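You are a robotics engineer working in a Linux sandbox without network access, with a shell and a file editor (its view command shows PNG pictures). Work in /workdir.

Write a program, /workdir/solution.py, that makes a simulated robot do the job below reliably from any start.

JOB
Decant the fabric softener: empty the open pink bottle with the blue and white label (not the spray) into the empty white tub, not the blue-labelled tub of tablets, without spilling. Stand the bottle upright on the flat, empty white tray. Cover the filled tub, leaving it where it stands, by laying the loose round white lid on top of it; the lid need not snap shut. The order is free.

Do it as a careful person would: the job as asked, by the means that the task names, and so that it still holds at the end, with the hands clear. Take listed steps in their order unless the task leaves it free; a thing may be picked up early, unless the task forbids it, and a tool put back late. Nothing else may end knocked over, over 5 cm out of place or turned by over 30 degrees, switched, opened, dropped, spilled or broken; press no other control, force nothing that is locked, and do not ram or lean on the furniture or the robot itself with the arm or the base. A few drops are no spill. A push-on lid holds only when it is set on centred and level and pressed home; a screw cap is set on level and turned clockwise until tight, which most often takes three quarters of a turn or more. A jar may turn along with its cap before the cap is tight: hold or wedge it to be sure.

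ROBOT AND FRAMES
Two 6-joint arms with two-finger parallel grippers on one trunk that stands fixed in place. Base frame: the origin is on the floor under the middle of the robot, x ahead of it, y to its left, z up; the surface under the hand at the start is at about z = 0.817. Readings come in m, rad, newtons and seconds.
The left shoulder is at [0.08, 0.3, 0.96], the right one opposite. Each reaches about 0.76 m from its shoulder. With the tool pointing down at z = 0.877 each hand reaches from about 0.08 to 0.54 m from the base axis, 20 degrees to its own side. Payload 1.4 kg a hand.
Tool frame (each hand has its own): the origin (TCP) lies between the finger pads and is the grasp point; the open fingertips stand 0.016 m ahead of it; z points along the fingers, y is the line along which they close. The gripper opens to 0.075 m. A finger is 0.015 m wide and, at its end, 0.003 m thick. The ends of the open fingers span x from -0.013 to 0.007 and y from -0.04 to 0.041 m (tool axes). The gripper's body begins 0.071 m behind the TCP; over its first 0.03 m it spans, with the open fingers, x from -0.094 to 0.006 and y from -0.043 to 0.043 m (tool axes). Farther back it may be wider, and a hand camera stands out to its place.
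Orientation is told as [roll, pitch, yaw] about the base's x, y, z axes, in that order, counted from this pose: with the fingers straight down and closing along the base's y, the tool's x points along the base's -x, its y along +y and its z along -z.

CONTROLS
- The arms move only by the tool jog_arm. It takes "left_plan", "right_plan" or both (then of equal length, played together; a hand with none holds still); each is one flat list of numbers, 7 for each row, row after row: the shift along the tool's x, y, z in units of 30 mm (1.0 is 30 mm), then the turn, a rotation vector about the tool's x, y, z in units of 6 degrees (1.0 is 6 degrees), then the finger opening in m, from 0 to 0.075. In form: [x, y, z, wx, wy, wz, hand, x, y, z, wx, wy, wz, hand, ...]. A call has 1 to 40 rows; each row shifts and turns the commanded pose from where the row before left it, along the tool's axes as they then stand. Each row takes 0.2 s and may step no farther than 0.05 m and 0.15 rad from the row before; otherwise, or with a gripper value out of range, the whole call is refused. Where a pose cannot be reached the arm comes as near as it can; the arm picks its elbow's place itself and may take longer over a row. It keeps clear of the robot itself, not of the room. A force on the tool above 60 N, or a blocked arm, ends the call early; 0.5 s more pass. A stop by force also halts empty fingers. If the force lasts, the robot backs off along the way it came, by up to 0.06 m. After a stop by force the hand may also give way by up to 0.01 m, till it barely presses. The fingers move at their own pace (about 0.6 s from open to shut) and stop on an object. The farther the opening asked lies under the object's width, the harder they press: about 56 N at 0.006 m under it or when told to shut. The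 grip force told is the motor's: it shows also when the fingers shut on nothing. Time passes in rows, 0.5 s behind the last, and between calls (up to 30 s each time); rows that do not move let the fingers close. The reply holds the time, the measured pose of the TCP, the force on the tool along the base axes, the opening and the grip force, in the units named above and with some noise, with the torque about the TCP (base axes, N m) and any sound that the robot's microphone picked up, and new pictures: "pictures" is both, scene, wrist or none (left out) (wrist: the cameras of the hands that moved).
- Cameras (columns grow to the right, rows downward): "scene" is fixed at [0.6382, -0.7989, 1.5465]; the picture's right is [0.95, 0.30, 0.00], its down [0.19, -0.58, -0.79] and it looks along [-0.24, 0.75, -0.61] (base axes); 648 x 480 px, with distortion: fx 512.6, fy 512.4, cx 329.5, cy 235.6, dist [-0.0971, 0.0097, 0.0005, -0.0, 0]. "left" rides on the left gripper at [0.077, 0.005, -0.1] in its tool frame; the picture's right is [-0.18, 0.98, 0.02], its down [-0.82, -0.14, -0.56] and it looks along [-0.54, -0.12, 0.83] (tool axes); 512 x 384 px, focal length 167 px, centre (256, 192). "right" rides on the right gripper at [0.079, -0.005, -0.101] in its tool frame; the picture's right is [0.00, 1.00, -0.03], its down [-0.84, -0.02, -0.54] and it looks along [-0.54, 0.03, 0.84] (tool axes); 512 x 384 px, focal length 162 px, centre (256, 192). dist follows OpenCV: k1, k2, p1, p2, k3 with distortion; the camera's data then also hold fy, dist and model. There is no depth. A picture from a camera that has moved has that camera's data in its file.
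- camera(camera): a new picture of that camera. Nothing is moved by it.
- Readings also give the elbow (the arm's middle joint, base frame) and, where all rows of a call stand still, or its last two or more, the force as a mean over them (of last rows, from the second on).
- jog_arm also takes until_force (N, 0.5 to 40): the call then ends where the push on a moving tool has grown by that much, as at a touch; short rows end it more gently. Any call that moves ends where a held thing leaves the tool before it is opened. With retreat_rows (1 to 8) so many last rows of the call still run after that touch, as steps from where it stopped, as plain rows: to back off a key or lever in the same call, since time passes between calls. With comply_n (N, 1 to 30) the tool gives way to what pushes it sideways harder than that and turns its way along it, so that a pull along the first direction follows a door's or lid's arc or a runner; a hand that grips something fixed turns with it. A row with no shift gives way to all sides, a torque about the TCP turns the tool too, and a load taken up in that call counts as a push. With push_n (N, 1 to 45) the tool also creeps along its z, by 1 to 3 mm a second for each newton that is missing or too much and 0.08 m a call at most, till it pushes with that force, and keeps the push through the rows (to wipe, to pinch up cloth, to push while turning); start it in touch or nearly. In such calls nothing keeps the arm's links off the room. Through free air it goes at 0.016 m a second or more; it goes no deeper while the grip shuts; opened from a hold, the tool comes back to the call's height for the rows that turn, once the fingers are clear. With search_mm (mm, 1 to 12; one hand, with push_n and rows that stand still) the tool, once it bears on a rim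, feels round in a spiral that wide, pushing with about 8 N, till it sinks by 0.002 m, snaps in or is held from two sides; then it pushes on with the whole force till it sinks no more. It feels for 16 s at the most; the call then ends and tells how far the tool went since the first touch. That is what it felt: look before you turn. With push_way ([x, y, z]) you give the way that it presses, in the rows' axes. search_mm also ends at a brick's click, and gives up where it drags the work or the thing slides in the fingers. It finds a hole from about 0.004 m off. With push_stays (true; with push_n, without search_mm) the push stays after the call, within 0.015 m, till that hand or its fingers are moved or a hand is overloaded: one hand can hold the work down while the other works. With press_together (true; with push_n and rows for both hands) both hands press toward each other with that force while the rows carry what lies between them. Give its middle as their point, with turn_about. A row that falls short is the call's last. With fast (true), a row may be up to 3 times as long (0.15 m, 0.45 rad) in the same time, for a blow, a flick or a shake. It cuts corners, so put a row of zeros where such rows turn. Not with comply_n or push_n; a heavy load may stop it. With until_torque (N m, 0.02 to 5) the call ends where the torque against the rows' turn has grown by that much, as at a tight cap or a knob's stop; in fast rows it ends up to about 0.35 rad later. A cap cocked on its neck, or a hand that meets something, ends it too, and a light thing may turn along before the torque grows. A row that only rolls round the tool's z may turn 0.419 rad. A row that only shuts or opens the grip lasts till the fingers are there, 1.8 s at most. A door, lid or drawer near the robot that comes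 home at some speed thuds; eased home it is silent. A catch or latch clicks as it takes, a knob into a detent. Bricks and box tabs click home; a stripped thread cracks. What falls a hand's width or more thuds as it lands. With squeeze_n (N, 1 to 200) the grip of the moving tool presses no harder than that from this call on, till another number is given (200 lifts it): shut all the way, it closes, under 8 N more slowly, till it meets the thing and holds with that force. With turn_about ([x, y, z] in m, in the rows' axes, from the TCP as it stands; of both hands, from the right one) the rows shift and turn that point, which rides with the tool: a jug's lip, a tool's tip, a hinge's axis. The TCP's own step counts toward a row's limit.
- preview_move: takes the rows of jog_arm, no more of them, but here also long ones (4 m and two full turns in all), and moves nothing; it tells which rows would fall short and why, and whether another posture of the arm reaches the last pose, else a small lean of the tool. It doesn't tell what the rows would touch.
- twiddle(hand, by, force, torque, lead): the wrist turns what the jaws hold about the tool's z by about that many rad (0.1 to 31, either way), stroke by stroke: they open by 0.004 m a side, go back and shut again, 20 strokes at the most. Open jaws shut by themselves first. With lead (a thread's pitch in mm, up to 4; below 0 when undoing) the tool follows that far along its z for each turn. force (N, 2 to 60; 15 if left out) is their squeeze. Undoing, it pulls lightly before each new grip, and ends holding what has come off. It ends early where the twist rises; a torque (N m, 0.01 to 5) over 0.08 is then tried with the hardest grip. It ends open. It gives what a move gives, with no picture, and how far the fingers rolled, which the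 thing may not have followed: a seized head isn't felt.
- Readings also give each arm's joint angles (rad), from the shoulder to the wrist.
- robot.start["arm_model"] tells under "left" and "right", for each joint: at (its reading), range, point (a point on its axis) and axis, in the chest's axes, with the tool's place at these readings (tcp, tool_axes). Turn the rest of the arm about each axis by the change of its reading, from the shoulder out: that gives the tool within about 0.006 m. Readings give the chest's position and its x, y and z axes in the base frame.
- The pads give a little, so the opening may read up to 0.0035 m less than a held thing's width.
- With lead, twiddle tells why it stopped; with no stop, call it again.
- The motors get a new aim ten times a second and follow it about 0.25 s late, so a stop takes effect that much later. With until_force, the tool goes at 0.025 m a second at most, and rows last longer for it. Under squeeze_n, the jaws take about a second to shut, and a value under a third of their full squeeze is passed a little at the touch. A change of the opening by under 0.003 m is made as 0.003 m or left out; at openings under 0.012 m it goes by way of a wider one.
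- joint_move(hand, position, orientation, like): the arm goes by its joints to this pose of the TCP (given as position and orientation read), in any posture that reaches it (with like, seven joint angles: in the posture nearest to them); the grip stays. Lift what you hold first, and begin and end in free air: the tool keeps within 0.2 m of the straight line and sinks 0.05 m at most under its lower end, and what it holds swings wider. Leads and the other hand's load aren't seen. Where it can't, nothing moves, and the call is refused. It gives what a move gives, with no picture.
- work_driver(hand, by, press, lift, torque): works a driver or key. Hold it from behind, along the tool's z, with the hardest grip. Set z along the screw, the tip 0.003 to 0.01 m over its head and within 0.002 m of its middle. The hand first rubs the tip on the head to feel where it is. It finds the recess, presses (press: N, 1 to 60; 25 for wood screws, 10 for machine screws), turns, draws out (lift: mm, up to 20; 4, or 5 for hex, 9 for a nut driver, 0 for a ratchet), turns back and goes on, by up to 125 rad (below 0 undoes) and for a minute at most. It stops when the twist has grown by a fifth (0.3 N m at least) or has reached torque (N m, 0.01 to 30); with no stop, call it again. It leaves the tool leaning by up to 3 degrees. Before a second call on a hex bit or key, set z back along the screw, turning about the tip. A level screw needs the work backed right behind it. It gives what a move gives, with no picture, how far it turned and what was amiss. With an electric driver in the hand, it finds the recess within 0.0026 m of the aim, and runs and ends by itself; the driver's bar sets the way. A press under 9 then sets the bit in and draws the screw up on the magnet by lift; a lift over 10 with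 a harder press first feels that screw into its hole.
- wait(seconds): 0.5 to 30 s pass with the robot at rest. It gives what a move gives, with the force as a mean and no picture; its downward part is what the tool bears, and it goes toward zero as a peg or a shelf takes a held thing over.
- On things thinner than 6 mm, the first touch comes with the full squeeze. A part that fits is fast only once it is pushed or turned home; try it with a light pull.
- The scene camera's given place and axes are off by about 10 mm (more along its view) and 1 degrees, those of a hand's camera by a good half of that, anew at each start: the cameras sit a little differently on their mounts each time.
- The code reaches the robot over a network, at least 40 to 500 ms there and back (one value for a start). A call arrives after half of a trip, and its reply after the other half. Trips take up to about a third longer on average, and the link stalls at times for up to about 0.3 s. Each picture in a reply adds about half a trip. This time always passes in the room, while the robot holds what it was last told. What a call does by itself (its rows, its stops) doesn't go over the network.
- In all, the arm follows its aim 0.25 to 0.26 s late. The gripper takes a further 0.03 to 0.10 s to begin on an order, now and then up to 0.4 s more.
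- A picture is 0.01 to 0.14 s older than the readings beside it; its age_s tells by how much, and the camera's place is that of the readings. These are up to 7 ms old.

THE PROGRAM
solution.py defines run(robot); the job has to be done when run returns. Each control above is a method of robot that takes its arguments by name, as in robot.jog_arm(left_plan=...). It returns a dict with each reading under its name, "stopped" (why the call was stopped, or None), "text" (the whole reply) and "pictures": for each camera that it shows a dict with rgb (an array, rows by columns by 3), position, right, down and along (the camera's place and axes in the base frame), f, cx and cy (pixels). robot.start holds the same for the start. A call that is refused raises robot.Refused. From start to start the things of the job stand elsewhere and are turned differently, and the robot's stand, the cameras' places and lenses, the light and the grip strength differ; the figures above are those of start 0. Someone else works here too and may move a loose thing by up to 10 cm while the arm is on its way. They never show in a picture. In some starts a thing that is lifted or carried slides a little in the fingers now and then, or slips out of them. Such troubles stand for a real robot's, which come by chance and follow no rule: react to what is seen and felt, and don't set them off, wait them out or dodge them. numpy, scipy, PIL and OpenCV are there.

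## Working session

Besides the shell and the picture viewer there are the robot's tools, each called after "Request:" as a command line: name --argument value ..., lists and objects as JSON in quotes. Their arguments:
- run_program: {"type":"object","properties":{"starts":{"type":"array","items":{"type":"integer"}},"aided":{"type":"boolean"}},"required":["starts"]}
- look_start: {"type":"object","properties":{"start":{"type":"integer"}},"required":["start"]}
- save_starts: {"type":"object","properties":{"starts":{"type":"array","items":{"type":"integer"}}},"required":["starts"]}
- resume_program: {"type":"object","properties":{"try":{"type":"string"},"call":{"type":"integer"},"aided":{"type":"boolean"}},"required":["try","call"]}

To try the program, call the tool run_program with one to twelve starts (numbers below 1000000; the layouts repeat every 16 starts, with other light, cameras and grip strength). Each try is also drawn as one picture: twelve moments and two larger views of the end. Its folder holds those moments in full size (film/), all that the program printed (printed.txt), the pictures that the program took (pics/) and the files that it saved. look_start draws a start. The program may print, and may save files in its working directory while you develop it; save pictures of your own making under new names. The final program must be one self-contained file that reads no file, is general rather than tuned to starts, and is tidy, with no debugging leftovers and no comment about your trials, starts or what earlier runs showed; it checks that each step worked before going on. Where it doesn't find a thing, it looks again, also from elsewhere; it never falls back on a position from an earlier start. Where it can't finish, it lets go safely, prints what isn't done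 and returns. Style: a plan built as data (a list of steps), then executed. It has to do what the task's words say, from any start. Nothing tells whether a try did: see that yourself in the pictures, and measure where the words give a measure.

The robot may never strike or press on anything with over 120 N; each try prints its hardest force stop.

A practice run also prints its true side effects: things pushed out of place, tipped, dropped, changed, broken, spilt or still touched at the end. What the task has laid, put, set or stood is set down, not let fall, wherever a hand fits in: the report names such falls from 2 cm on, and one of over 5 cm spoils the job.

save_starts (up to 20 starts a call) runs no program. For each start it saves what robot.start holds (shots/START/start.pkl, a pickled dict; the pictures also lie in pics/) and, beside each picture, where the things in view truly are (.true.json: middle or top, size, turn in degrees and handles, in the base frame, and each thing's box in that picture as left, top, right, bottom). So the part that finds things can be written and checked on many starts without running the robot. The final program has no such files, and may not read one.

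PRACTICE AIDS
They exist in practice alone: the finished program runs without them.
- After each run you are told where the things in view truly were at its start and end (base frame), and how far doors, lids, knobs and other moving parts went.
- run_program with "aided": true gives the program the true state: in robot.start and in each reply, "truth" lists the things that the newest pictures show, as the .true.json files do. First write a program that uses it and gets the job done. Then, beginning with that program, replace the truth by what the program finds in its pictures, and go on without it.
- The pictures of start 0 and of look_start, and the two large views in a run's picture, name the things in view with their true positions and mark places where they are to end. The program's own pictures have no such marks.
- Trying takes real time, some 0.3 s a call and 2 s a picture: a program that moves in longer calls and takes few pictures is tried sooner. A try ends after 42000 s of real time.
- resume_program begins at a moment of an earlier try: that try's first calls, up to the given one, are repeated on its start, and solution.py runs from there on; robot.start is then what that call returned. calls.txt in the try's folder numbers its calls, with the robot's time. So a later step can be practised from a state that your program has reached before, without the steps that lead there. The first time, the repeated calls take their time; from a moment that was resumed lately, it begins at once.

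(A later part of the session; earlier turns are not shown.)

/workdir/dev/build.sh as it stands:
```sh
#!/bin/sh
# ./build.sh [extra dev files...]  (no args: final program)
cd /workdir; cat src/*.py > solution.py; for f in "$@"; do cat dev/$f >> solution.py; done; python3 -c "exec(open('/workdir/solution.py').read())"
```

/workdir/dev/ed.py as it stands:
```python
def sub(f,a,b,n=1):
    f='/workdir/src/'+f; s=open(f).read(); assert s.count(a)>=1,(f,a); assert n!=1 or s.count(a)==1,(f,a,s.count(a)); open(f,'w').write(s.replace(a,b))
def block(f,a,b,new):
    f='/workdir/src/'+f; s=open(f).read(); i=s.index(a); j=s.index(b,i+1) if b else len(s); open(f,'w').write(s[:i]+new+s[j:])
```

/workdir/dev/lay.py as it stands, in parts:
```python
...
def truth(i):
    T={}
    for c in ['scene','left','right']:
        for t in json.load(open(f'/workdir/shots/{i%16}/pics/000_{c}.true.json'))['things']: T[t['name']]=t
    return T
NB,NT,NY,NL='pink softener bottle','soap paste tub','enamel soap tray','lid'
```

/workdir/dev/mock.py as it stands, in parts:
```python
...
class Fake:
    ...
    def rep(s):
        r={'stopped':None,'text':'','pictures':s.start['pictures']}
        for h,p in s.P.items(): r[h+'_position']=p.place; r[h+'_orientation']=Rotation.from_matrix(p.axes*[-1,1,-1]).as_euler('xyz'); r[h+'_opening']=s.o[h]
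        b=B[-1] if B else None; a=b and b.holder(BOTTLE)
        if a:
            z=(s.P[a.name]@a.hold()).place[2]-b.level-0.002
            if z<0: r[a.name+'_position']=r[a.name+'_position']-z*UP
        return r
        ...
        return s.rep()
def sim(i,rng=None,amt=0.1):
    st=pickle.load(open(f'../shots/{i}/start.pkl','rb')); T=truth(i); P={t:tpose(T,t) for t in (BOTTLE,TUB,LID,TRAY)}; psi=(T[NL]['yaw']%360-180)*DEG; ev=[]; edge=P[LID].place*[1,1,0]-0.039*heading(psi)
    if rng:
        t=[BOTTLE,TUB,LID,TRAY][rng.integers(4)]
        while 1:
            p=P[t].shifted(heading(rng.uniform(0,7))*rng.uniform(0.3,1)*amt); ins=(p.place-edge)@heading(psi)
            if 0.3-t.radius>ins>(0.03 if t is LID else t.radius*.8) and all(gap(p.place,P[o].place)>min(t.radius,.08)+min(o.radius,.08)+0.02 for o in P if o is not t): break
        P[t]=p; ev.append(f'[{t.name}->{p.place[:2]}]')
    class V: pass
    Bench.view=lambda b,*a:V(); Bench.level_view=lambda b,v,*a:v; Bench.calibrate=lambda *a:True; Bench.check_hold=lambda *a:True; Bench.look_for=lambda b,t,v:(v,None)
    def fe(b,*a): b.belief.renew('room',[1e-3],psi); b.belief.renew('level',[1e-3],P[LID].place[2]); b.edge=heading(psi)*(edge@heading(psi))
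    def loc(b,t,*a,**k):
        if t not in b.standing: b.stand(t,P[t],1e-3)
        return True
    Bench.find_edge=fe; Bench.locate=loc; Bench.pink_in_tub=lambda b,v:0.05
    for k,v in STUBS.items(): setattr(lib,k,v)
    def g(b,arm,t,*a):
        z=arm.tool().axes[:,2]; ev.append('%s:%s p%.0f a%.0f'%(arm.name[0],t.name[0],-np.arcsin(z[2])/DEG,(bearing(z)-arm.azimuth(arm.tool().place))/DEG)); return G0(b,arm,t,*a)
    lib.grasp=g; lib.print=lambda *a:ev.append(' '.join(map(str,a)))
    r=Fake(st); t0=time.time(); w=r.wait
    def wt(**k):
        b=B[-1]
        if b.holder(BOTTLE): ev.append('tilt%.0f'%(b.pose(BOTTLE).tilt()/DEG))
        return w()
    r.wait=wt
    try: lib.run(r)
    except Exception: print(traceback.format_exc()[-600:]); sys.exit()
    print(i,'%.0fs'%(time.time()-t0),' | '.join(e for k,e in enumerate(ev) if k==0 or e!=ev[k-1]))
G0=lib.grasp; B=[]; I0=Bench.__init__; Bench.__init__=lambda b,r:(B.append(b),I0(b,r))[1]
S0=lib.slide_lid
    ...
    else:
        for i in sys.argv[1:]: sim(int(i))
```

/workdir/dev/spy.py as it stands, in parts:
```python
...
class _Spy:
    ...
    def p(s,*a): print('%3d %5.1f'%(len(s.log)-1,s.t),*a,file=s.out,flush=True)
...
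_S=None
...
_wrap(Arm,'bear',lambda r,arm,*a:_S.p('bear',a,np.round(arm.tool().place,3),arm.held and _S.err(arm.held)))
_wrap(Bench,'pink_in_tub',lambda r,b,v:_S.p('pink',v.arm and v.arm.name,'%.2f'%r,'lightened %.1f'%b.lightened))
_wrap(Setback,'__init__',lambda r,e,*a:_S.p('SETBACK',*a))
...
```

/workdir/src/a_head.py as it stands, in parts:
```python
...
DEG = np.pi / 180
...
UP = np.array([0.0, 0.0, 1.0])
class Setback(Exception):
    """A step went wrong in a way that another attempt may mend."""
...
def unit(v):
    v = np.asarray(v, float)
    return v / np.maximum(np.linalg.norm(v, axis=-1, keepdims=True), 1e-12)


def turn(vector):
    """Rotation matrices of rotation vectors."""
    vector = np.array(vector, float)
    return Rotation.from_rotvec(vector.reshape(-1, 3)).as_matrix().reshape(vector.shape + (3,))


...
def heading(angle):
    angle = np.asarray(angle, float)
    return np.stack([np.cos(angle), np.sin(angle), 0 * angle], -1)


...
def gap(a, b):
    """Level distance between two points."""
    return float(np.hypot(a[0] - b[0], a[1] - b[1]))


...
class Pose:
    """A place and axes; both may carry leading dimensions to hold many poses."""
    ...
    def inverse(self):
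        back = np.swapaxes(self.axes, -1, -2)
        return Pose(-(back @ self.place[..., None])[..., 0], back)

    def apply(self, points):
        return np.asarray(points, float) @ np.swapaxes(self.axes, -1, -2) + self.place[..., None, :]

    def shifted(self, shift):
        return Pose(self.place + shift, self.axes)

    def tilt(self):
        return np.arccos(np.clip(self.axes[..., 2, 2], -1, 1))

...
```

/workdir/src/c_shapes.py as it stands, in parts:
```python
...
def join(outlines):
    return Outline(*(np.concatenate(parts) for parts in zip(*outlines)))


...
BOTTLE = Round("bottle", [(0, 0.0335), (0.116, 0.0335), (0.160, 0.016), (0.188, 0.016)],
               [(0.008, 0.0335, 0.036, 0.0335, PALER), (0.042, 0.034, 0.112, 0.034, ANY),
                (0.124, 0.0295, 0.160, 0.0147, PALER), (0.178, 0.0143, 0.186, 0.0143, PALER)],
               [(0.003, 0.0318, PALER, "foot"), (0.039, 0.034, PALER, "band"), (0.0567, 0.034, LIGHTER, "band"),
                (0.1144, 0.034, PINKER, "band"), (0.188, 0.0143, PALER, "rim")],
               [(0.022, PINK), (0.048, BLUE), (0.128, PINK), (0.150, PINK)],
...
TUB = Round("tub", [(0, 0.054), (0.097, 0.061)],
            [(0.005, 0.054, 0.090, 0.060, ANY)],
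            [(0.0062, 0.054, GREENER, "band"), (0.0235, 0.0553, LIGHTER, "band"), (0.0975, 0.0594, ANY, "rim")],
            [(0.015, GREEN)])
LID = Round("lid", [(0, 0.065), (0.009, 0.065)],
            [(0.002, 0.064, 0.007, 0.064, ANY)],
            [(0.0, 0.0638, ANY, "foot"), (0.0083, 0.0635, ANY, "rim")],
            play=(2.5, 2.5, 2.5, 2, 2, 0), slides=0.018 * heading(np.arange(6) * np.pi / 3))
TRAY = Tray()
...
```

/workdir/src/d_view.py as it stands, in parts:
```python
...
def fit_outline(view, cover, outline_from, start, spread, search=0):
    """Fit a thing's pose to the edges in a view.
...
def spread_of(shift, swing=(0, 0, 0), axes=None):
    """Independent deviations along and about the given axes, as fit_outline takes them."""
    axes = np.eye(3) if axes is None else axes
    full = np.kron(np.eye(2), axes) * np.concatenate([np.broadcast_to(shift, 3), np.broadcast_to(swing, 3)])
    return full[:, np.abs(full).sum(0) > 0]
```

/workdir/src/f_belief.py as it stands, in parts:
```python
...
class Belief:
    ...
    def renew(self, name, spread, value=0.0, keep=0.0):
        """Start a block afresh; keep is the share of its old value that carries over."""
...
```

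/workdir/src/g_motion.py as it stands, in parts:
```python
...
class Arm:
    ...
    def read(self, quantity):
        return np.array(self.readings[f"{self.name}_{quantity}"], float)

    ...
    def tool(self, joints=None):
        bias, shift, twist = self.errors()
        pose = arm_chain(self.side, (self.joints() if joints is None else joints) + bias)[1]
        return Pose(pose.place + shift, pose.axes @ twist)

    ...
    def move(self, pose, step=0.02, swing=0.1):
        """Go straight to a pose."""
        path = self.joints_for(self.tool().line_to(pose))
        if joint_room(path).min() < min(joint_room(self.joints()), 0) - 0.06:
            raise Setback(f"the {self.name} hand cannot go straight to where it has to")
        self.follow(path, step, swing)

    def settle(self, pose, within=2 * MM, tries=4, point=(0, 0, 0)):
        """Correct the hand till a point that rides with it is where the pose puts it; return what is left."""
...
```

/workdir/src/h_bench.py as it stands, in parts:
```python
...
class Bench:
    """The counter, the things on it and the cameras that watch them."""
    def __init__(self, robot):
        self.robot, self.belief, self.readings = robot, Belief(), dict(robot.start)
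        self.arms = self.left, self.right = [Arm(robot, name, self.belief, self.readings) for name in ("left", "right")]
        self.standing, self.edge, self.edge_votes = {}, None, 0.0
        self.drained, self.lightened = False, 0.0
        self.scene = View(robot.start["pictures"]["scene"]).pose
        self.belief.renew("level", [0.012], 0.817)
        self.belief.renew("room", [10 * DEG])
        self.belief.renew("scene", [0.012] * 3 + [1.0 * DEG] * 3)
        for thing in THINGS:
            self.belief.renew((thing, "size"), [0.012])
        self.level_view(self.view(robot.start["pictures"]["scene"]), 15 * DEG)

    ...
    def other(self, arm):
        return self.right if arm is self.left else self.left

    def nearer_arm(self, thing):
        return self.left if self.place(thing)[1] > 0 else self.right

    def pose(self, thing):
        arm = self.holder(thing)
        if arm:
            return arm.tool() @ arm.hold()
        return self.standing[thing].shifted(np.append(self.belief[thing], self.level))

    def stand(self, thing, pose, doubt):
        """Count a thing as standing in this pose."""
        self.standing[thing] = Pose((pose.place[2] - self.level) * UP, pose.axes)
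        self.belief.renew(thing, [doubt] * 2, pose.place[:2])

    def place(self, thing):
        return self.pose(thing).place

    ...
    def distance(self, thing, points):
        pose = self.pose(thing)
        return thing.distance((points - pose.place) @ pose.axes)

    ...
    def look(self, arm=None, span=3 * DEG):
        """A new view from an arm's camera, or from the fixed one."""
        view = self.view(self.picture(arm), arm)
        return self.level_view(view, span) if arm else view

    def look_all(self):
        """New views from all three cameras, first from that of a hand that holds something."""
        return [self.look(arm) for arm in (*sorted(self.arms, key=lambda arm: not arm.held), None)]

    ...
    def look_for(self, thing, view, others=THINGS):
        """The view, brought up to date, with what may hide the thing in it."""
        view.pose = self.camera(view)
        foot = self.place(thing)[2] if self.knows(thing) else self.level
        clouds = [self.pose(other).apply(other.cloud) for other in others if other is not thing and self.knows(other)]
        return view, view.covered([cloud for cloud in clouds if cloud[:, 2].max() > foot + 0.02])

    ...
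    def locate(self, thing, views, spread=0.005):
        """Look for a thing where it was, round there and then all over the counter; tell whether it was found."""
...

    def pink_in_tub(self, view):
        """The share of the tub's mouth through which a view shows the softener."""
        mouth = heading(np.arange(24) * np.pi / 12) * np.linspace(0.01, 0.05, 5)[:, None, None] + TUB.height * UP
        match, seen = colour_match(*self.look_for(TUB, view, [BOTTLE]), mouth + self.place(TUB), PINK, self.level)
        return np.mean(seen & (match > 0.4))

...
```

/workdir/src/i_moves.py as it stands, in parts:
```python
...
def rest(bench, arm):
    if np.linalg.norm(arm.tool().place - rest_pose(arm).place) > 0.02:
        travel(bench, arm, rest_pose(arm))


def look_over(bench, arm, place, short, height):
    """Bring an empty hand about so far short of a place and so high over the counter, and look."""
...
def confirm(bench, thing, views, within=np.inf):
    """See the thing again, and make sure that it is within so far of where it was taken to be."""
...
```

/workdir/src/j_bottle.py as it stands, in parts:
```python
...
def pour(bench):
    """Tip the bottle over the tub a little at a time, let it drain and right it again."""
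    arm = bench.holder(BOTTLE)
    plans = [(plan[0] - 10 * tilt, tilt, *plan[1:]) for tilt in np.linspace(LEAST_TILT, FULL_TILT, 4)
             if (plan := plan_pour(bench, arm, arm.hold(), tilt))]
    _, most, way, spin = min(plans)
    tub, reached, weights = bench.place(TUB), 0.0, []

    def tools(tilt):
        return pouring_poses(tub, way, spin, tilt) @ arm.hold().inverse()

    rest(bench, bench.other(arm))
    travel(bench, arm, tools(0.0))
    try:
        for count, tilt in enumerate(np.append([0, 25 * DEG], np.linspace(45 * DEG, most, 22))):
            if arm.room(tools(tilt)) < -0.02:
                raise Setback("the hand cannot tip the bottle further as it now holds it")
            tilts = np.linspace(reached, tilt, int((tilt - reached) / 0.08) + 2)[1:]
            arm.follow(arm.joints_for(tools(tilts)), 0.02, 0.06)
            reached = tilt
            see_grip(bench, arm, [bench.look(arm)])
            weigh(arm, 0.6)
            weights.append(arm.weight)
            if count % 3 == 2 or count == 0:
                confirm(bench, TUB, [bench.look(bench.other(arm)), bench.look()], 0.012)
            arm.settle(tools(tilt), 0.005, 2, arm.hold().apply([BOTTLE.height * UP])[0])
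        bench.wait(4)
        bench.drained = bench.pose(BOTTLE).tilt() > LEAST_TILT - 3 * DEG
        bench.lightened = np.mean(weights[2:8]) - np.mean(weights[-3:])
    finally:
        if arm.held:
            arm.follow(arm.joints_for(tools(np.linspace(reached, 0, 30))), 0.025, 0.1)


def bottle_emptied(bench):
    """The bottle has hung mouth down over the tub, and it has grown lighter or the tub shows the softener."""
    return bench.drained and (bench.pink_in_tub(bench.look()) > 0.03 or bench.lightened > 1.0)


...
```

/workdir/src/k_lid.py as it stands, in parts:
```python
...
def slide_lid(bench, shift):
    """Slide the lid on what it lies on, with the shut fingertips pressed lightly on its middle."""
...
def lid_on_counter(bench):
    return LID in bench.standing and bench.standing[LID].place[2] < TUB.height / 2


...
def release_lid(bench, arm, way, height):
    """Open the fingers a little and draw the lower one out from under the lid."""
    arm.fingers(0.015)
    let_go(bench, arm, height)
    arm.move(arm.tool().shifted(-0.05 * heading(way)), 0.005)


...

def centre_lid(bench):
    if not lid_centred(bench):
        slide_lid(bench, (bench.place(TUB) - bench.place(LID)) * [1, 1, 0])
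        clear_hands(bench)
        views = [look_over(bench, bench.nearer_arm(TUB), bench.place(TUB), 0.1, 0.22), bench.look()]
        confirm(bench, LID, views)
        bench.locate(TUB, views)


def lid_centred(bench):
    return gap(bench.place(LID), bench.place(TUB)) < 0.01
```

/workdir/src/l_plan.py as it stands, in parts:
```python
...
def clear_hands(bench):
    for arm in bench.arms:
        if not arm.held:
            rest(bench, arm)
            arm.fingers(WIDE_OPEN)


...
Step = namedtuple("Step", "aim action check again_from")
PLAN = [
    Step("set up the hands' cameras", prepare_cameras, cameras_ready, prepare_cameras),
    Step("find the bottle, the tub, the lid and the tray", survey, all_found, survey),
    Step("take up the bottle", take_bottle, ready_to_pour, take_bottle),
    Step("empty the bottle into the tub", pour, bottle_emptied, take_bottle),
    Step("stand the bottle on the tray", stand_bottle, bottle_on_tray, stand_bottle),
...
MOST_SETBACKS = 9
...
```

View /workdir/v/m.png

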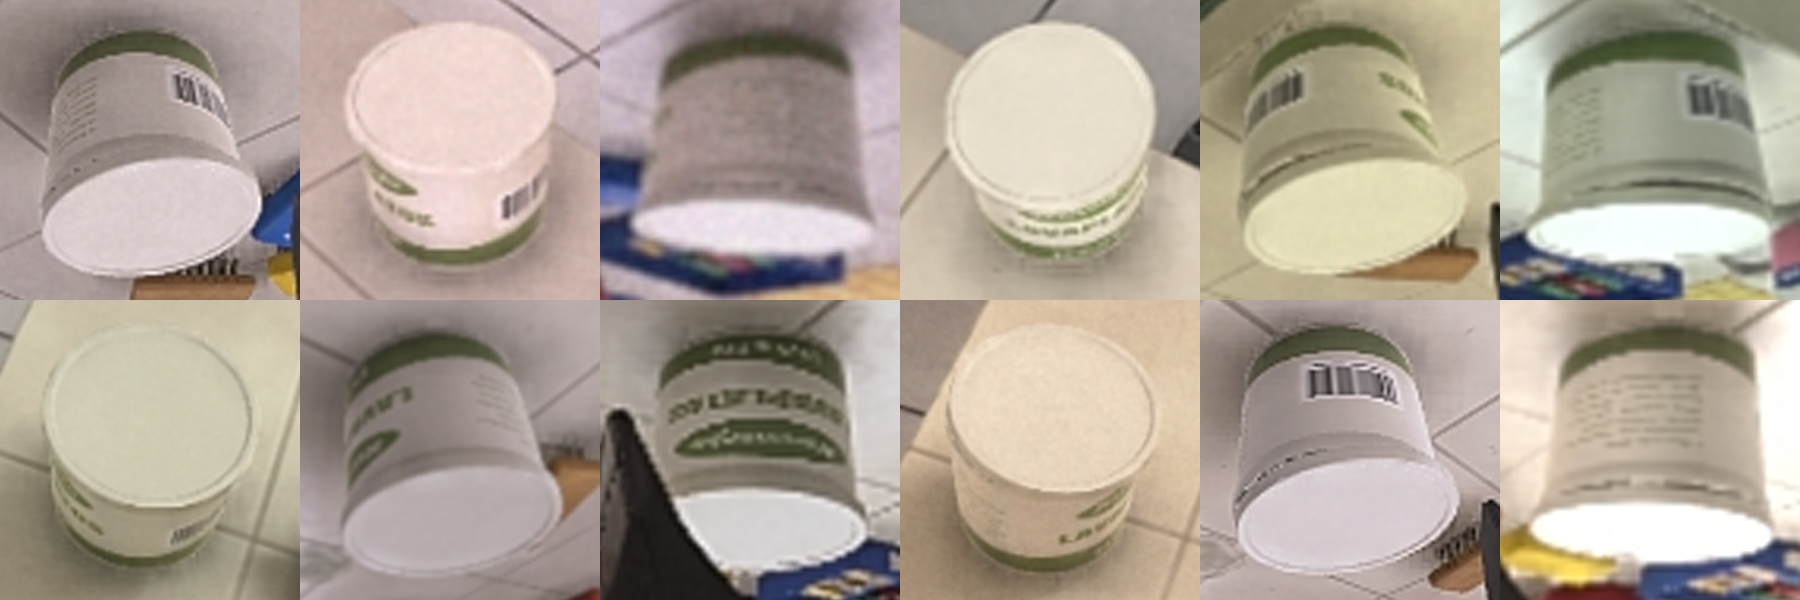

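```bash
cd /workdir/dev && python3 - <<'E'
from ed import *
sub('h_bench.py','self.drained, self.lightened = False, 0.0','self.drained, self.bottle_weights = False, []')
sub('j_bottle.py','tub, reached, weights = bench.place(TUB), 0.0, []','tub, reached = bench.place(TUB), 0.0')
sub('j_bottle.py','            weights.append(arm.weight)','            bench.bottle_weights.append(arm.weight)')
sub('j_bottle.py','''        bench.lightened = np.mean(weights[2:8]) - np.mean(weights[-3:])
''','')
sub('j_bottle.py','''    return bench.drained and (bench.pink_in_tub(bench.look()) > 0.03 or bench.lightened > 1.0)
''','''    if not bench.drained:
        return False
    lighter = np.mean(bench.bottle_weights[:8]) - np.mean(bench.bottle_weights[-3:])
    return lighter > 1.0 or max(map(bench.pink_in_tub, bench.look_all())) > 0.03
''')
sub('h_bench.py','''    def pink_in_tub(self, view):''','''    def lean(self, thing, view):
        """The level part of a thing's own up, as a view shows it."""
        spread = spread_of(0.003, (4 * DEG, 4 * DEG, 0))
        fit = fit_outline(*self.look_for(thing, view), thing.outline, self.pose(thing), spread, 3000)
        return fit.pose.axes[:, 2] * [1, 1, 0]

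    def pink_in_tub(self, view):''')
sub('k_lid.py','shifted(-0.05 * heading(way)), 0.005)','shifted(0.005 * UP - 0.05 * heading(way)), 0.005)')
block('k_lid.py','def centre_lid',None,'''def centre_lid(bench):
    """Where the lid lies off centre, or with one side up on the tub's rim, slide it home."""
    arm = bench.nearer_arm(TUB)
    for slides_left in (2, 1, 0):
        rest(bench, bench.other(arm))
        views = [look_over(bench, arm, bench.place(TUB), 0.1, 0.22), bench.look()]
        confirm(bench, LID, views)
        bench.locate(TUB, views)
        lean = bench.lean(LID, views[0])
        if lid_on_counter(bench) or not slides_left or (lid_centred(bench) and np.linalg.norm(lean) < 3 * DEG):
            return
        offset = (bench.place(LID) - bench.place(TUB)) * [1, 1, 0]
        slide_lid(bench, -0.007 * unit(lean) if lid_centred(bench) else -offset)


def lid_centred(bench):
    return gap(bench.place(LID), bench.place(TUB)) < 0.01


''')
s=open('spy.py').read()
s=s.replace("'lightened %.1f'%b.lightened))","'lightened %.1f'%(np.mean(b.bottle_weights[:8])-np.mean(b.bottle_weights[-3:]))))\n_wrap(Bench,'lean',lambda r,b,*a:_S.p('lean',np.round(r/DEG,1)))")
open('spy.py','w').write(s)
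s=open('mock.py').read()
s=s.replace("Bench.find_edge=fe;","Bench.lean=lambda *a:LEAN[0]*np.array([1.,0,0]); Bench.find_edge=fe;").replace("G0=lib.grasp;","LEAN=[0]; G0=lib.grasp;")
open('mock.py','w').write(s)
E
cat lay.py | head -20; python3 - <<'E'
from lib import *
rows=[]
for i in range(16):
    T=truth(i); psi=(T[NL]['yaw']%360-180)*DEG; R=turn(psi*UP); lid=np.array(T[NL]['centre']); 
    f=lambda n:((np.array(T[n]['centre'])-lid)@R)[:2]+[0.039,0] if n in T else [np.nan]*2
    rows.append([psi/DEG,*((-lid@R)[:2]+[0.039,0]),*f(NB),*f(NT),*f(NY),*f('tablet drawer'),*f('peg tray'),lid[2]])
np.set_printoptions(precision=3); print('psi robot bottle tub tray drawer pegtray z'); print(np.array(rows)); print(np.nanmin(rows,0)); print(np.nanmax(rows,0))
E
```

```text
import json,numpy as np
def truth(i):
    T={}
    for c in ['scene','left','right']:
        for t in json.load(open(f'/workdir/shots/{i%16}/pics/000_{c}.true.json'))['things']: T[t['name']]=t
    return T
NB,NT,NY,NL='pink softener bottle','soap paste tub','enamel soap tray','lid'
psi robot bottle tub tray drawer pegtray z
[[-5.    -0.453  0.29   0.167  0.402  0.06   0.264  0.139  0.583  0.197  0.865    nan    nan  0.822]
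 [-3.    -0.491  0.257  0.056  0.434  0.141  0.193  0.141  0.585    nan    nan    nan    nan  0.815]
 [-4.    -0.461  0.268  0.205  0.424  0.175  0.262  0.075  0.579    nan    nan    nan    nan  0.831]
 [ 7.    -0.46   0.276  0.104  0.343  0.079  0.2    0.102  0.544    nan    nan  0.356  0.498  0.825]
 [ 5.    -0.462  0.303  0.211  0.394  0.065  0.209  0.109  0.649    nan    nan  0.353  0.501  0.828]
 [-4.    -0.45   0.346  0.118  0.396  0.159  0.169  0.141  0.595  0.201  0.864    nan    nan  0.826]
 [ 5.    -0.451  0.307  0.216  0.404  0.118  0.235  0.134  0.663    nan    nan  0.356  0.498  0.818]
 [ 4.    -0.464  0.305  0.049  0.35   0.101  0.168  0.092  0.509    nan    nan  0.356  0.497  0.819]
 [-4.    -0.458  0.253  0.03   0.378  0.06   0.245  0.075  0.578    nan    nan  0.349  0.502  0.834]
 [ 2.    -0.463  0.29   0.087  0.405  0.099  0.266  0.088  0.534    nan    nan  0.354  0.499  0.825]
 [-6.    -0.493  0.332  0.21   0.362  0.115  0.188  0.144  0.575  0.196  0.865    nan    nan  0.828]
 [-2.    -0.487  0.26   0.213  0.337  0.113  0.158  0.094  0.539    nan    nan    nan    nan  0.833]
 [-7.    -0.468  0.255  0.132  0.408  0.104  0.265  0.116  0.627    nan    nan    nan    nan  0.815]
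 [ 2.    -0.458  0.35   0.079  0.44   0.126  0.183  0.104  0.616  0.206  0.863  0.356  0.498  0.819]
 [-5.    -0.487  0.318  0.099  0.418  0.076  0.18   0.145  0.585  0.207  0.863    nan    nan  0.834]
 [ 6.    -0.465  0.271  0.142  0.319  0.057  0.192  0.112  0.618    nan    nan  0.355  0.499  0.83 ]]
[-7.    -0.493  0.253  0.03   0.319  0.057  0.158  0.075  0.509  0.196  0.863  0.349  0.497  0.815]
[ 7.    -0.45   0.35   0.216  0.44   0.175  0.266  0.145  0.663  0.207  0.865  0.356  0.502  0.834]
```

```bash
cd /workdir/dev && python3 - <<'E'
s=open('mock.py').read()
s=s.replace("def sim(i,rng=None,amt=0.1):","def sim(i,rng=None,amt=0.1,new=False):")
s=s.replace("""    if rng:
        t=""","""    if new:
        U=rng.uniform; psi=U(-8,8)*DEG; rb=np.array([U(-.5,-.445),U(.245,.355),0]); z=U(.808,.832); R=turn(psi*UP); edge=-rb[0]*heading(psi)
        while 1:
            Q={LID:(.039,0),BOTTLE:(U(.03,.225),U(.31,.45)),TUB:(U(.055,.185),U(.15,.275)),TRAY:(U(.07,.15),U(.5,.67))}
            P={t:Pose(R@(np.array([*q,z])-rb),turn(U(0,7)*UP) if t is TRAY else None) for t,q in Q.items()}
            if gap(Q[BOTTLE],Q[TUB])>0.125 and gap(Q[BOTTLE],Q[TRAY])>0.125 and TRAY.distance(P[TRAY].inverse().apply([P[BOTTLE].place]))[0]>0.05: break
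        ev.append(' '.join('%s%s'%(t.name[:2],P[t].place[:2]) for t in P))
    if rng and amt:
        t=""")
s=s.replace("""    else:
        for i in sys""","""    elif sys.argv[1] in 'nm':
        for k in range(int(sys.argv[2]),int(sys.argv[3])): print(k,end=': '); sim(k%16,np.random.default_rng(k),0.1*(sys.argv[1]=='m'),True)
    else:
        for i in sys""")
s=s.replace("if k==0 or e!=ev[k-1]))","if e not in ev[:k])[:330])")
open('mock.py','w').write(s)
E
(python3 mock.py n 0 200 > /tmp/m1.txt & python3 mock.py n 200 400 > /tmp/m2.txt; wait); cat /tmp/m[12].txt | wc -l; grep -hc "Not done" /tmp/m[12].txt; grep -h "Setback\|Not done\|Error" /tmp/m[12].txt | head -30
```

```text
400
0
0
```

```bash
cd /workdir/dev && head -5 /tmp/m1.txt; cat /tmp/m[12].txt | sed 's/^[^|]*| //; s/ a-\?[0-9]*//g; s/r:l p[0-9]*//' | sort | uniq -c | sort -rn | head -24; (python3 mock.py m 0 200 > /tmp/m3.txt & python3 mock.py m 200 400 > /tmp/m4.txt; wait); grep -h "Setback\|Not done\|Error" /tmp/m[34].txt | cut -c1-250| head -30
```

```text
0: 0 1s li[ 0.53 -0.23] bo[0.67 0.21] tu[0.62 0.02] tr[0.58 0.43] | l:b p19 a-0 | tilt130 | r:l p14 a32 | Done.
1: 1 1s li[ 0.49 -0.26] bo[0.58 0.1 ] tu[ 0.61 -0.07] tr[0.55 0.26] | l:b p19 a-0 | tilt130 | r:l p14 a33 | Done.
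2: 2 2s li[ 0.5  -0.37] bo[0.63 0.04] tu[ 0.55 -0.21] tr[0.59 0.24] | r:b p19 a0 | tilt130 | r:l p8 a42 | Done.
3: 3 2s li[ 0.48 -0.39] bo[ 0.54 -0.02] tu[ 0.58 -0.23] tr[0.63 0.11] | r:b p19 a-0 | tilt130 | r:l p10 a39 | Done.
4: 4 2s li[ 0.55 -0.29] bo[0.61 0.09] tu[ 0.65 -0.1 ] tr[0.58 0.31] | r:b p19 a0 | tilt130 | l:b p19 a0 | r:l p8 a42 | Done.
    170 l:b p19 | tilt130 |  | Done.
     43 l:b p14 | tilt124 |  | Done.
     36 r:b p19 | tilt130 | l:b p19 |  | Done.
     30 r:b p19 | tilt130 |  | Done.
     29 l:b p19 | tilt127 |  | Done.
     19 l:b p19 | tilt124 |  | Done.
     17 l:b p19 | tilt131 |  | Done.
     14 l:b p19 | tilt128 |  | Done.
     11 l:b p14 | tilt127 |  | Done.
      7 l:b p14 | tilt121 |  | Done.
      4 r:b p19 | tilt131 | l:b p19 |  | Done.
      4 l:b p30 | tilt127 |  | Done.
      4 l:b p14 | tilt130 |  | Done.
      3 l:b p24 | tilt130 |  | Done.
      3 l:b p19 | tilt125 |  | Done.
      3 l:b p19 | r:b p19 | tilt130 | l:b p19 |  | Done.
      2 r:b p14 | tilt130 | l:b p19 |  | Done.
      1 r:b p14 | tilt130 |  | Done.
```

```bash
cd /workdir/dev && wc -l /tmp/m[34].txt; grep -h "bottle->\[ \?0.7[3-9]" /tmp/m[34].txt | cut -c1-220 | head -5; python3 - <<'E'
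s=open('mock.py').read()
s=s.replace("    def fe(b,*a): b.belief","    BI={h:(rng.normal(0,1,6)*DEG*np.array([.8,.6,.6,3,3,3]) if rng else np.zeros(6)) for h in('left','right')}\n    def fe(b,*a): [b.belief.renew((h,'joints'),[1e-3]*6,BI[h]) for h in BI]; b.belief")
open('mock.py','w').write(s)
E
(timeout 560 python3 mock.py n 400 650 > /tmp/m1.txt & timeout 560 python3 mock.py m 650 900 > /tmp/m2.txt; wait); cat /tmp/m[12].txt | wc -l; grep -h "Setback\|Not done\|Error" /tmp/m[12].txt | cut -c1-250 | head -30
```

```text
  200 /tmp/m3.txt
  200 /tmp/m4.txt
  400 total
85: 5 1s li[ 0.47 -0.36] bo[0.69 0.04] tu[ 0.55 -0.13] tr[0.59 0.22] | [bottle->[0.73 0.06]] | l:b p19 a12 | tilt131 | r:l p10 a40 | Done.
106: 10 1s li[ 0.57 -0.18] bo[0.7  0.17] tu[ 0.6 -0. ] tr[0.55 0.33] | [bottle->[0.73 0.19]] | l:b p19 a6 | tilt130 | r:l p10 a33 | Done.
111: 15 1s li[ 0.5  -0.35] bo[ 0.66 -0.04] tu[ 0.59 -0.16] tr[0.66 0.19] | [bottle->[0.74 0.  ]] | l:b p14 a-0 | tilt124 | r:l p10 a40 | Done.
136: 8 3s li[ 0.51 -0.31] bo[0.7  0.05] tu[ 0.66 -0.15] tr[0.62 0.32] | [bottle->[0.74 0.1 ]] | l:b p19 a-0 | r:b p19 a-0 | tilt130 | l:b p19 a0 | r:l p14 a34 | Done.
301: 13 1s li[ 0.52 -0.3 ] bo[0.69 0.11] tu[ 0.55 -0.14] tr[0.57 0.3 ] | [bottle->[0.76 0.16]] | l:b p19 a-0 | tilt127 | r:l p10 a37 | Done.
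500
410: 10 4s li[ 0.49 -0.34] bo[0.56 0.06] tu[ 0.61 -0.14] tr[0.59 0.27] | r:b p19 a-0 | tilt130 | Setback: the bottle has met something before it stood | tilt1 | Not done: stand the bottle on the tray; get at the lid's edge; take up the lid; lay the l
412: 12 2s li[ 0.53 -0.23] bo[0.63 0.12] tu[ 0.64 -0.04] tr[0.56 0.28] | l:b p14 a-0 | tilt124 | Setback: the bottle has met something before it stood | tilt1 | Not done: stand the bottle on the tray; get at the lid's edge; take up the lid; lay the l
419: 3 2s li[ 0.53 -0.23] bo[0.57 0.14] tu[ 0.62 -0.02] tr[0.5  0.38] | l:b p19 a0 | tilt131 | Setback: the bottle has met something before it stood | tilt1 | Not done: stand the bottle on the tray; get at the lid's edge; take up the lid; lay the lid
429: 13 3s li[ 0.54 -0.31] bo[0.62 0.04] tu[ 0.68 -0.16] tr[0.6  0.28] | r:b p19 a0 | tilt130 | l:b p19 a0 | Setback: the bottle has met something before it stood | tilt1 | Not done: stand the bottle on the tray; get at the lid's edge; take up the li
441: 9 3s li[ 0.48 -0.35] bo[ 0.59 -0.03] tu[ 0.6  -0.21] tr[0.59 0.26] | r:b p19 a0 | tilt130 | l:b p19 a0 | Setback: the bottle has met something before it stood | tilt1 | Not done: stand the bottle on the tray; get at the lid's edge; take up the l
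444: 12 2s li[ 0.56 -0.27] bo[0.61 0.12] tu[ 0.56 -0.07] tr[0.56 0.36] | l:b p19 a0 | tilt130 | Setback: the bottle has met something before it stood | tilt1 | Not done: stand the bottle on the tray; get at the lid's edge; take up the lid; lay the li
446: 14 2s li[ 0.52 -0.25] bo[0.67 0.17] tu[ 0.58 -0.09] tr[0.58 0.36] | l:b p14 a0 | tilt124 | Setback: the bottle has met something before it stood | tilt1 | Not done: stand the bottle on the tray; get at the lid's edge; take up the lid; lay the li
448: 0 4s li[ 0.49 -0.36] bo[ 0.7  -0.04] tu[ 0.61 -0.21] tr[0.67 0.2 ] | r:b p19 a-6 | tilt130 | Setback: the bottle has met something before it stood | tilt1 | Not done: stand the bottle on the tray; get at the lid's edge; take up the lid; lay the 
449: 1 4s li[ 0.56 -0.29] bo[0.65 0.08] tu[ 0.62 -0.12] tr[0.58 0.3 ] | r:b p19 a0 | tilt130 | Setback: the bottle has met something before it stood | tilt1 | Not done: stand the bottle on the tray; get at the lid's edge; take up the lid; lay the lid
453: 5 4s li[ 0.49 -0.34] bo[0.52 0.02] tu[ 0.58 -0.16] tr[0.59 0.31] | r:b p19 a-0 | tilt130 | Setback: the bottle has met something before it stood | tilt1 | Not done: stand the bottle on the tray; get at the lid's edge; take up the lid; lay the li
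455: 7 2s li[ 0.48 -0.26] bo[0.61 0.06] tu[ 0.5  -0.03] tr[0.55 0.3 ] | l:b p19 a-12 | tilt130 | Setback: the bottle has met something before it stood | tilt1 | Not done: stand the bottle on the tray; get at the lid's edge; take up the lid; lay the l
461: 13 2s li[ 0.54 -0.19] bo[0.52 0.2 ] tu[0.54 0.  ] tr[0.52 0.43] | l:b p19 a-0 | tilt130 | Setback: the bottle has met something before it stood | tilt1 | Not done: stand the bottle on the tray; get at the lid's edge; take up the lid; lay the lid
466: 2 3s li[ 0.49 -0.35] bo[0.57 0.02] tu[ 0.58 -0.21] tr[0.59 0.31] | r:b p19 a-0 | tilt130 | l:b p19 a0 | Setback: the bottle has met something before it stood | tilt1 | Not done: stand the bottle on the tray; get at the lid's edge; take up the li
477: 13 2s li[ 0.53 -0.26] bo[0.67 0.11] tu[ 0.56 -0.08] tr[0.53 0.3 ] | l:b p19 a-0 | tilt130 | Setback: the bottle has met something before it stood | tilt1 | Not done: stand the bottle on the tray; get at the lid's edge; take up the lid; lay the l
478: 14 2s li[ 0.52 -0.28] bo[0.66 0.05] tu[ 0.57 -0.13] tr[0.6 0.3] | l:b p14 a0 | tilt127 | Setback: the bottle has met something before it stood | tilt1 | Not done: stand the bottle on the tray; get at the lid's edge; take up the lid; lay the lid 
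479: 15 2s li[ 0.49 -0.31] bo[0.57 0.07] tu[ 0.53 -0.11] tr[0.59 0.35] | l:b p19 a-0 | tilt130 | Setback: the bottle has met something before it stood | tilt1 | Not done: stand the bottle on the tray; get at the lid's edge; take up the lid; lay the l
483: 3 5s li[ 0.49 -0.35] bo[ 0.67 -0.05] tu[ 0.64 -0.21] tr[0.63 0.24] | r:b p19 a0 | tilt130 | Setback: the bottle has met something before it stood | tilt1 | Not done: stand the bottle on the tray; get at the lid's edge; take up the lid; lay the l
484: 4 2s li[ 0.44 -0.4 ] bo[ 0.61 -0.08] tu[ 0.54 -0.22] tr[0.57 0.16] | r:b p19 a-30 | tilt130 | Setback: the bottle has met something before it stood | tilt1 | Not done: stand the bottle on the tray; get at the lid's edge; take up the lid; lay the
492: 12 2s li[ 0.5  -0.29] bo[0.65 0.14] tu[ 0.61 -0.05] tr[0.55 0.34] | l:b p19 a-0 | tilt131 | Setback: the bottle has met something before it stood | tilt1 | Not done: stand the bottle on the tray; get at the lid's edge; take up the lid; lay the l
496: 0 2s li[ 0.55 -0.21] bo[0.6  0.22] tu[0.55 0.01] tr[0.58 0.39] | l:b p19 a-0 | tilt130 | Setback: the bottle has met something before it stood | tilt1 | Not done: stand the bottle on the tray; get at the lid's edge; take up the lid; lay the lid 
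503: 7 4s li[ 0.52 -0.34] bo[ 0.69 -0.01] tu[ 0.65 -0.14] tr[0.64 0.27] | r:b p14 a0 | tilt130 | Setback: the bottle has met something before it stood | tilt1 | Not done: stand the bottle on the tray; get at the lid's edge; take up the lid; lay the l
504: 8 5s li[ 0.49 -0.38] bo[0.72 0.04] tu[ 0.65 -0.13] tr[0.67 0.25] | l:b p19 a-0 | r:b p19 a-0 | tilt131 | Setback: the bottle has met something before it stood | tilt1 | Not done: stand the bottle on the tray; get at the lid's edge; take up the l
507: 11 5s li[ 0.5  -0.34] bo[ 0.52 -0.02] tu[ 0.61 -0.18] tr[0.64 0.18] | r:b p19 a-0 | tilt130 | Setback: the bottle has met something before it stood | tilt1 | Not done: stand the bottle on the tray; get at the lid's edge; take up the lid; lay the
511: 15 2s li[ 0.54 -0.21] bo[0.6  0.19] tu[ 0.55 -0.06] tr[0.58 0.38] | l:b p19 a-0 | tilt130 | Setback: the bottle has met something before it stood | tilt1 | Not done: stand the bottle on the tray; get at the lid's edge; take up the lid; lay the l
514: 2 2s li[ 0.51 -0.24] bo[0.63 0.2 ] tu[ 0.61 -0.06] tr[0.55 0.37] | l:b p19 a0 | tilt127 | Setback: the bottle has met something before it stood | tilt1 | Not done: stand the bottle on the tray; get at the lid's edge; take up the lid; lay the lid
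520: 8 2s li[ 0.5  -0.29] bo[0.66 0.04] tu[ 0.62 -0.11] tr[0.61 0.35] | l:b p14 a-0 | tilt124 | Setback: the bottle has met something before it stood | tilt1 | Not done: stand the bottle on the tray; get at the lid's edge; take up the lid; lay the li
522: 10 3s li[ 0.45 -0.42] bo[ 0.68 -0.07] tu[ 0.58 -0.27] tr[0.58 0.09] | r:b p19 a0 | tilt130 | Setback: the bottle has met something before it stood | tilt1 | Not done: stand the bottle on the tray; get at the lid's edge; take up the lid; lay the 
526: 14 2s li[ 0.52 -0.28] bo[0.63 0.08] tu[ 0.56 -0.04] tr[0.64 0.35] | l:b p19 a-6 | tilt131 | Setback: the bottle has met something before it stood | tilt1 | Not done: stand the bottle on the tray; get at the lid's edge; take up the lid; lay the l
531: 3 2s li[ 0.51 -0.25] bo[0.53 0.08] tu[ 0.64 -0.04] tr[0.51 0.34] | l:b p14 a0 | tilt127 | Setback: the bottle has met something before it stood | tilt1 | Not done: stand the bottle on the tray; get at the lid's edge; take up the lid; lay the lid
545: 1 2s li[ 0.47 -0.36] bo[ 0.67 -0.05] tu[ 0.53 -0.21] tr[0.56 0.14] | l:b p14 a0 | tilt127 | Setback: the bottle has met something before it stood | tilt1 | Not done: stand the bottle on the tray; get at the lid's edge; take up the lid; lay the l
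```

```bash
cd /workdir/dev && sed -i 's/z=(s.P\[a.name\]@a.hold())/z=(a.tool(solve_joints(a.side,s.P[a.name]))@a.hold())/' mock.py && (timeout 560 python3 mock.py n 400 650 > /tmp/m1.txt & timeout 560 python3 mock.py m 650 900 > /tmp/m2.txt; wait); cat /tmp/m[12].txt | wc -l; grep -h "Setback\|Not done\|Error" /tmp/m[12].txt | cut -c1-220 | head -14
```

```text
500
853: 5 6s li[ 0.53 -0.31] bo[0.52 0.07] tu[ 0.67 -0.1 ] tr[0.61 0.2 ] | [tub->[ 0.71 -0.06]] | l:b p19 a0 | Setback: there is no free place to stand the bottle | tilt1 | Not done: take up the bottle; empty the bottle int
895: 15 1s li[ 0.53 -0.31] bo[0.63 0.  ] tu[ 0.62 -0.12] tr[0.58 0.27] | [bottle->[ 0.69 -0.02]] | Setback: the right hand cannot get round the bottle | Not done: take up the bottle; empty the bottle into the tub; stand 
```

```bash
cd /workdir/dev && python3 - <<'E'
import glob,re,numpy as np
from lay import *
N={'bottle':NB,'tub':NT,'tray':NY,'lid':NL}; n=0
for f in sorted(glob.glob('../runs/0[01]*/trace.txt')):
    s=int(re.search(r'start(\d+)',f)[1]); T=truth(s); n+=1; seen=set(); taken=set()
    for l in open(f):
        if ' hold ' in l: taken.add('lid' if 'op 0.00' in l or 'op 0.01' in l else 'bottle')
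        m=re.search(r'locate (\w+) True .*?\[([^\]]*)\]',l)
        if m and m[1] not in taken|seen:
            d=np.array(m[2].split(),float)[:2]-T[N[m[1]]]['centre'][:2]
            if np.hypot(*d)>0.015: print(f,l[:11],m[1],np.round(d,3)); seen.add(m[1])
print(n)
E
cd ..; cat runs/016_start124/calls.txt | head -12 | cut -c1-150
```

```text
../runs/012_start111/trace.txt 128 186.6 l tray [-0.029  0.044]
56
1 3.0 s jog_arm
2 3.2 s camera
3 5.8 s jog_arm
4 6.0 s camera
5 6.3 s camera
6 9.0 s jog_arm
7 9.2 s camera
8 11.8 s jog_arm
9 11.9 s camera
10 12.3 s camera
11 12.7 s camera
12 15.3 s jog_arm
```

```bash
cd /workdir/dev && cat > fault.py <<'E'


# ======== development: injected faults
import os as _os, re as _re
_m=_re.search(r'start(\d+)',_os.getcwd()); _K=int(_m[1])%4 if _m else -1
_done=set()
def _once(k): return k not in _done and not _done.add(k)
def _shift(b,t,d): b.stand(t,b.pose(t).shifted([*d,0]),0.001); _S.p('FAULT shift',t.name,d)
_hw=holds_well; _bad=[None]
def holds_well(arm):
    if _bad[0] is not None and _bad[0] is arm.taken_from: return False
    b=_S.bench
    if (_K==1 and arm.held is BOTTLE and b.pose(BOTTLE).tilt()>80*DEG and _once('hb')) or (_K==2 and arm.held is LID and gap(b.place(LID),b.place(TUB))<0.03 and _once('hl')):
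        _bad[0]=arm.taken_from; _S.p('FAULT hold'); return False
    return _hw(arm)
_rl=release_lid
def release_lid(b,arm,way,h):
    if h and _K in (0,1):
        d=(0.008,0.022)[_K]*heading(way+0.5*_K); arm.move(arm.tool().shifted(0.005*UP*_K),0.005); arm.settle(arm.tool().shifted(d)); _S.p('FAULT lid off')
    _rl(b,arm,way,h)
def _pre(i,f):
    def g(b):
        if _K==0 and _once(i):
            if i==2: _shift(b,BOTTLE,(-0.02,0.08))
            if i==3: _shift(b,TUB,(0,0.07))
            if i==4: _shift(b,TRAY,(0.02,-0.08))
            if i==5: _shift(b,LID,(0.0,-0.09))
            if i==7: _shift(b,TUB,(0.03,-0.07))
        if _K==1 and i==5 and _once(i): slide_lid(b,np.array([0.07,-0.03,0])); clear_hands(b); _S.p('FAULT lid pushed')
        if (_K==2 and i==7 and not _once(i)) or (_K==3 and i==3): raise Setback('FAULT')
        return f(b)
    return g
_W2={s.action:_pre(i,s.action) for i,s in enumerate(PLAN)}; PLAN=[Step(s.aim,_W2[s.action],s.check,_W2[s.again_from]) for s in PLAN]
if _K>1: MOST_SETBACKS=2
E
cd ..; dev/build.sh spy.py fault.py; rm -rf runs/013_* runs/015_start11[345] runs/015_start12*
```

```text
(no output)
```

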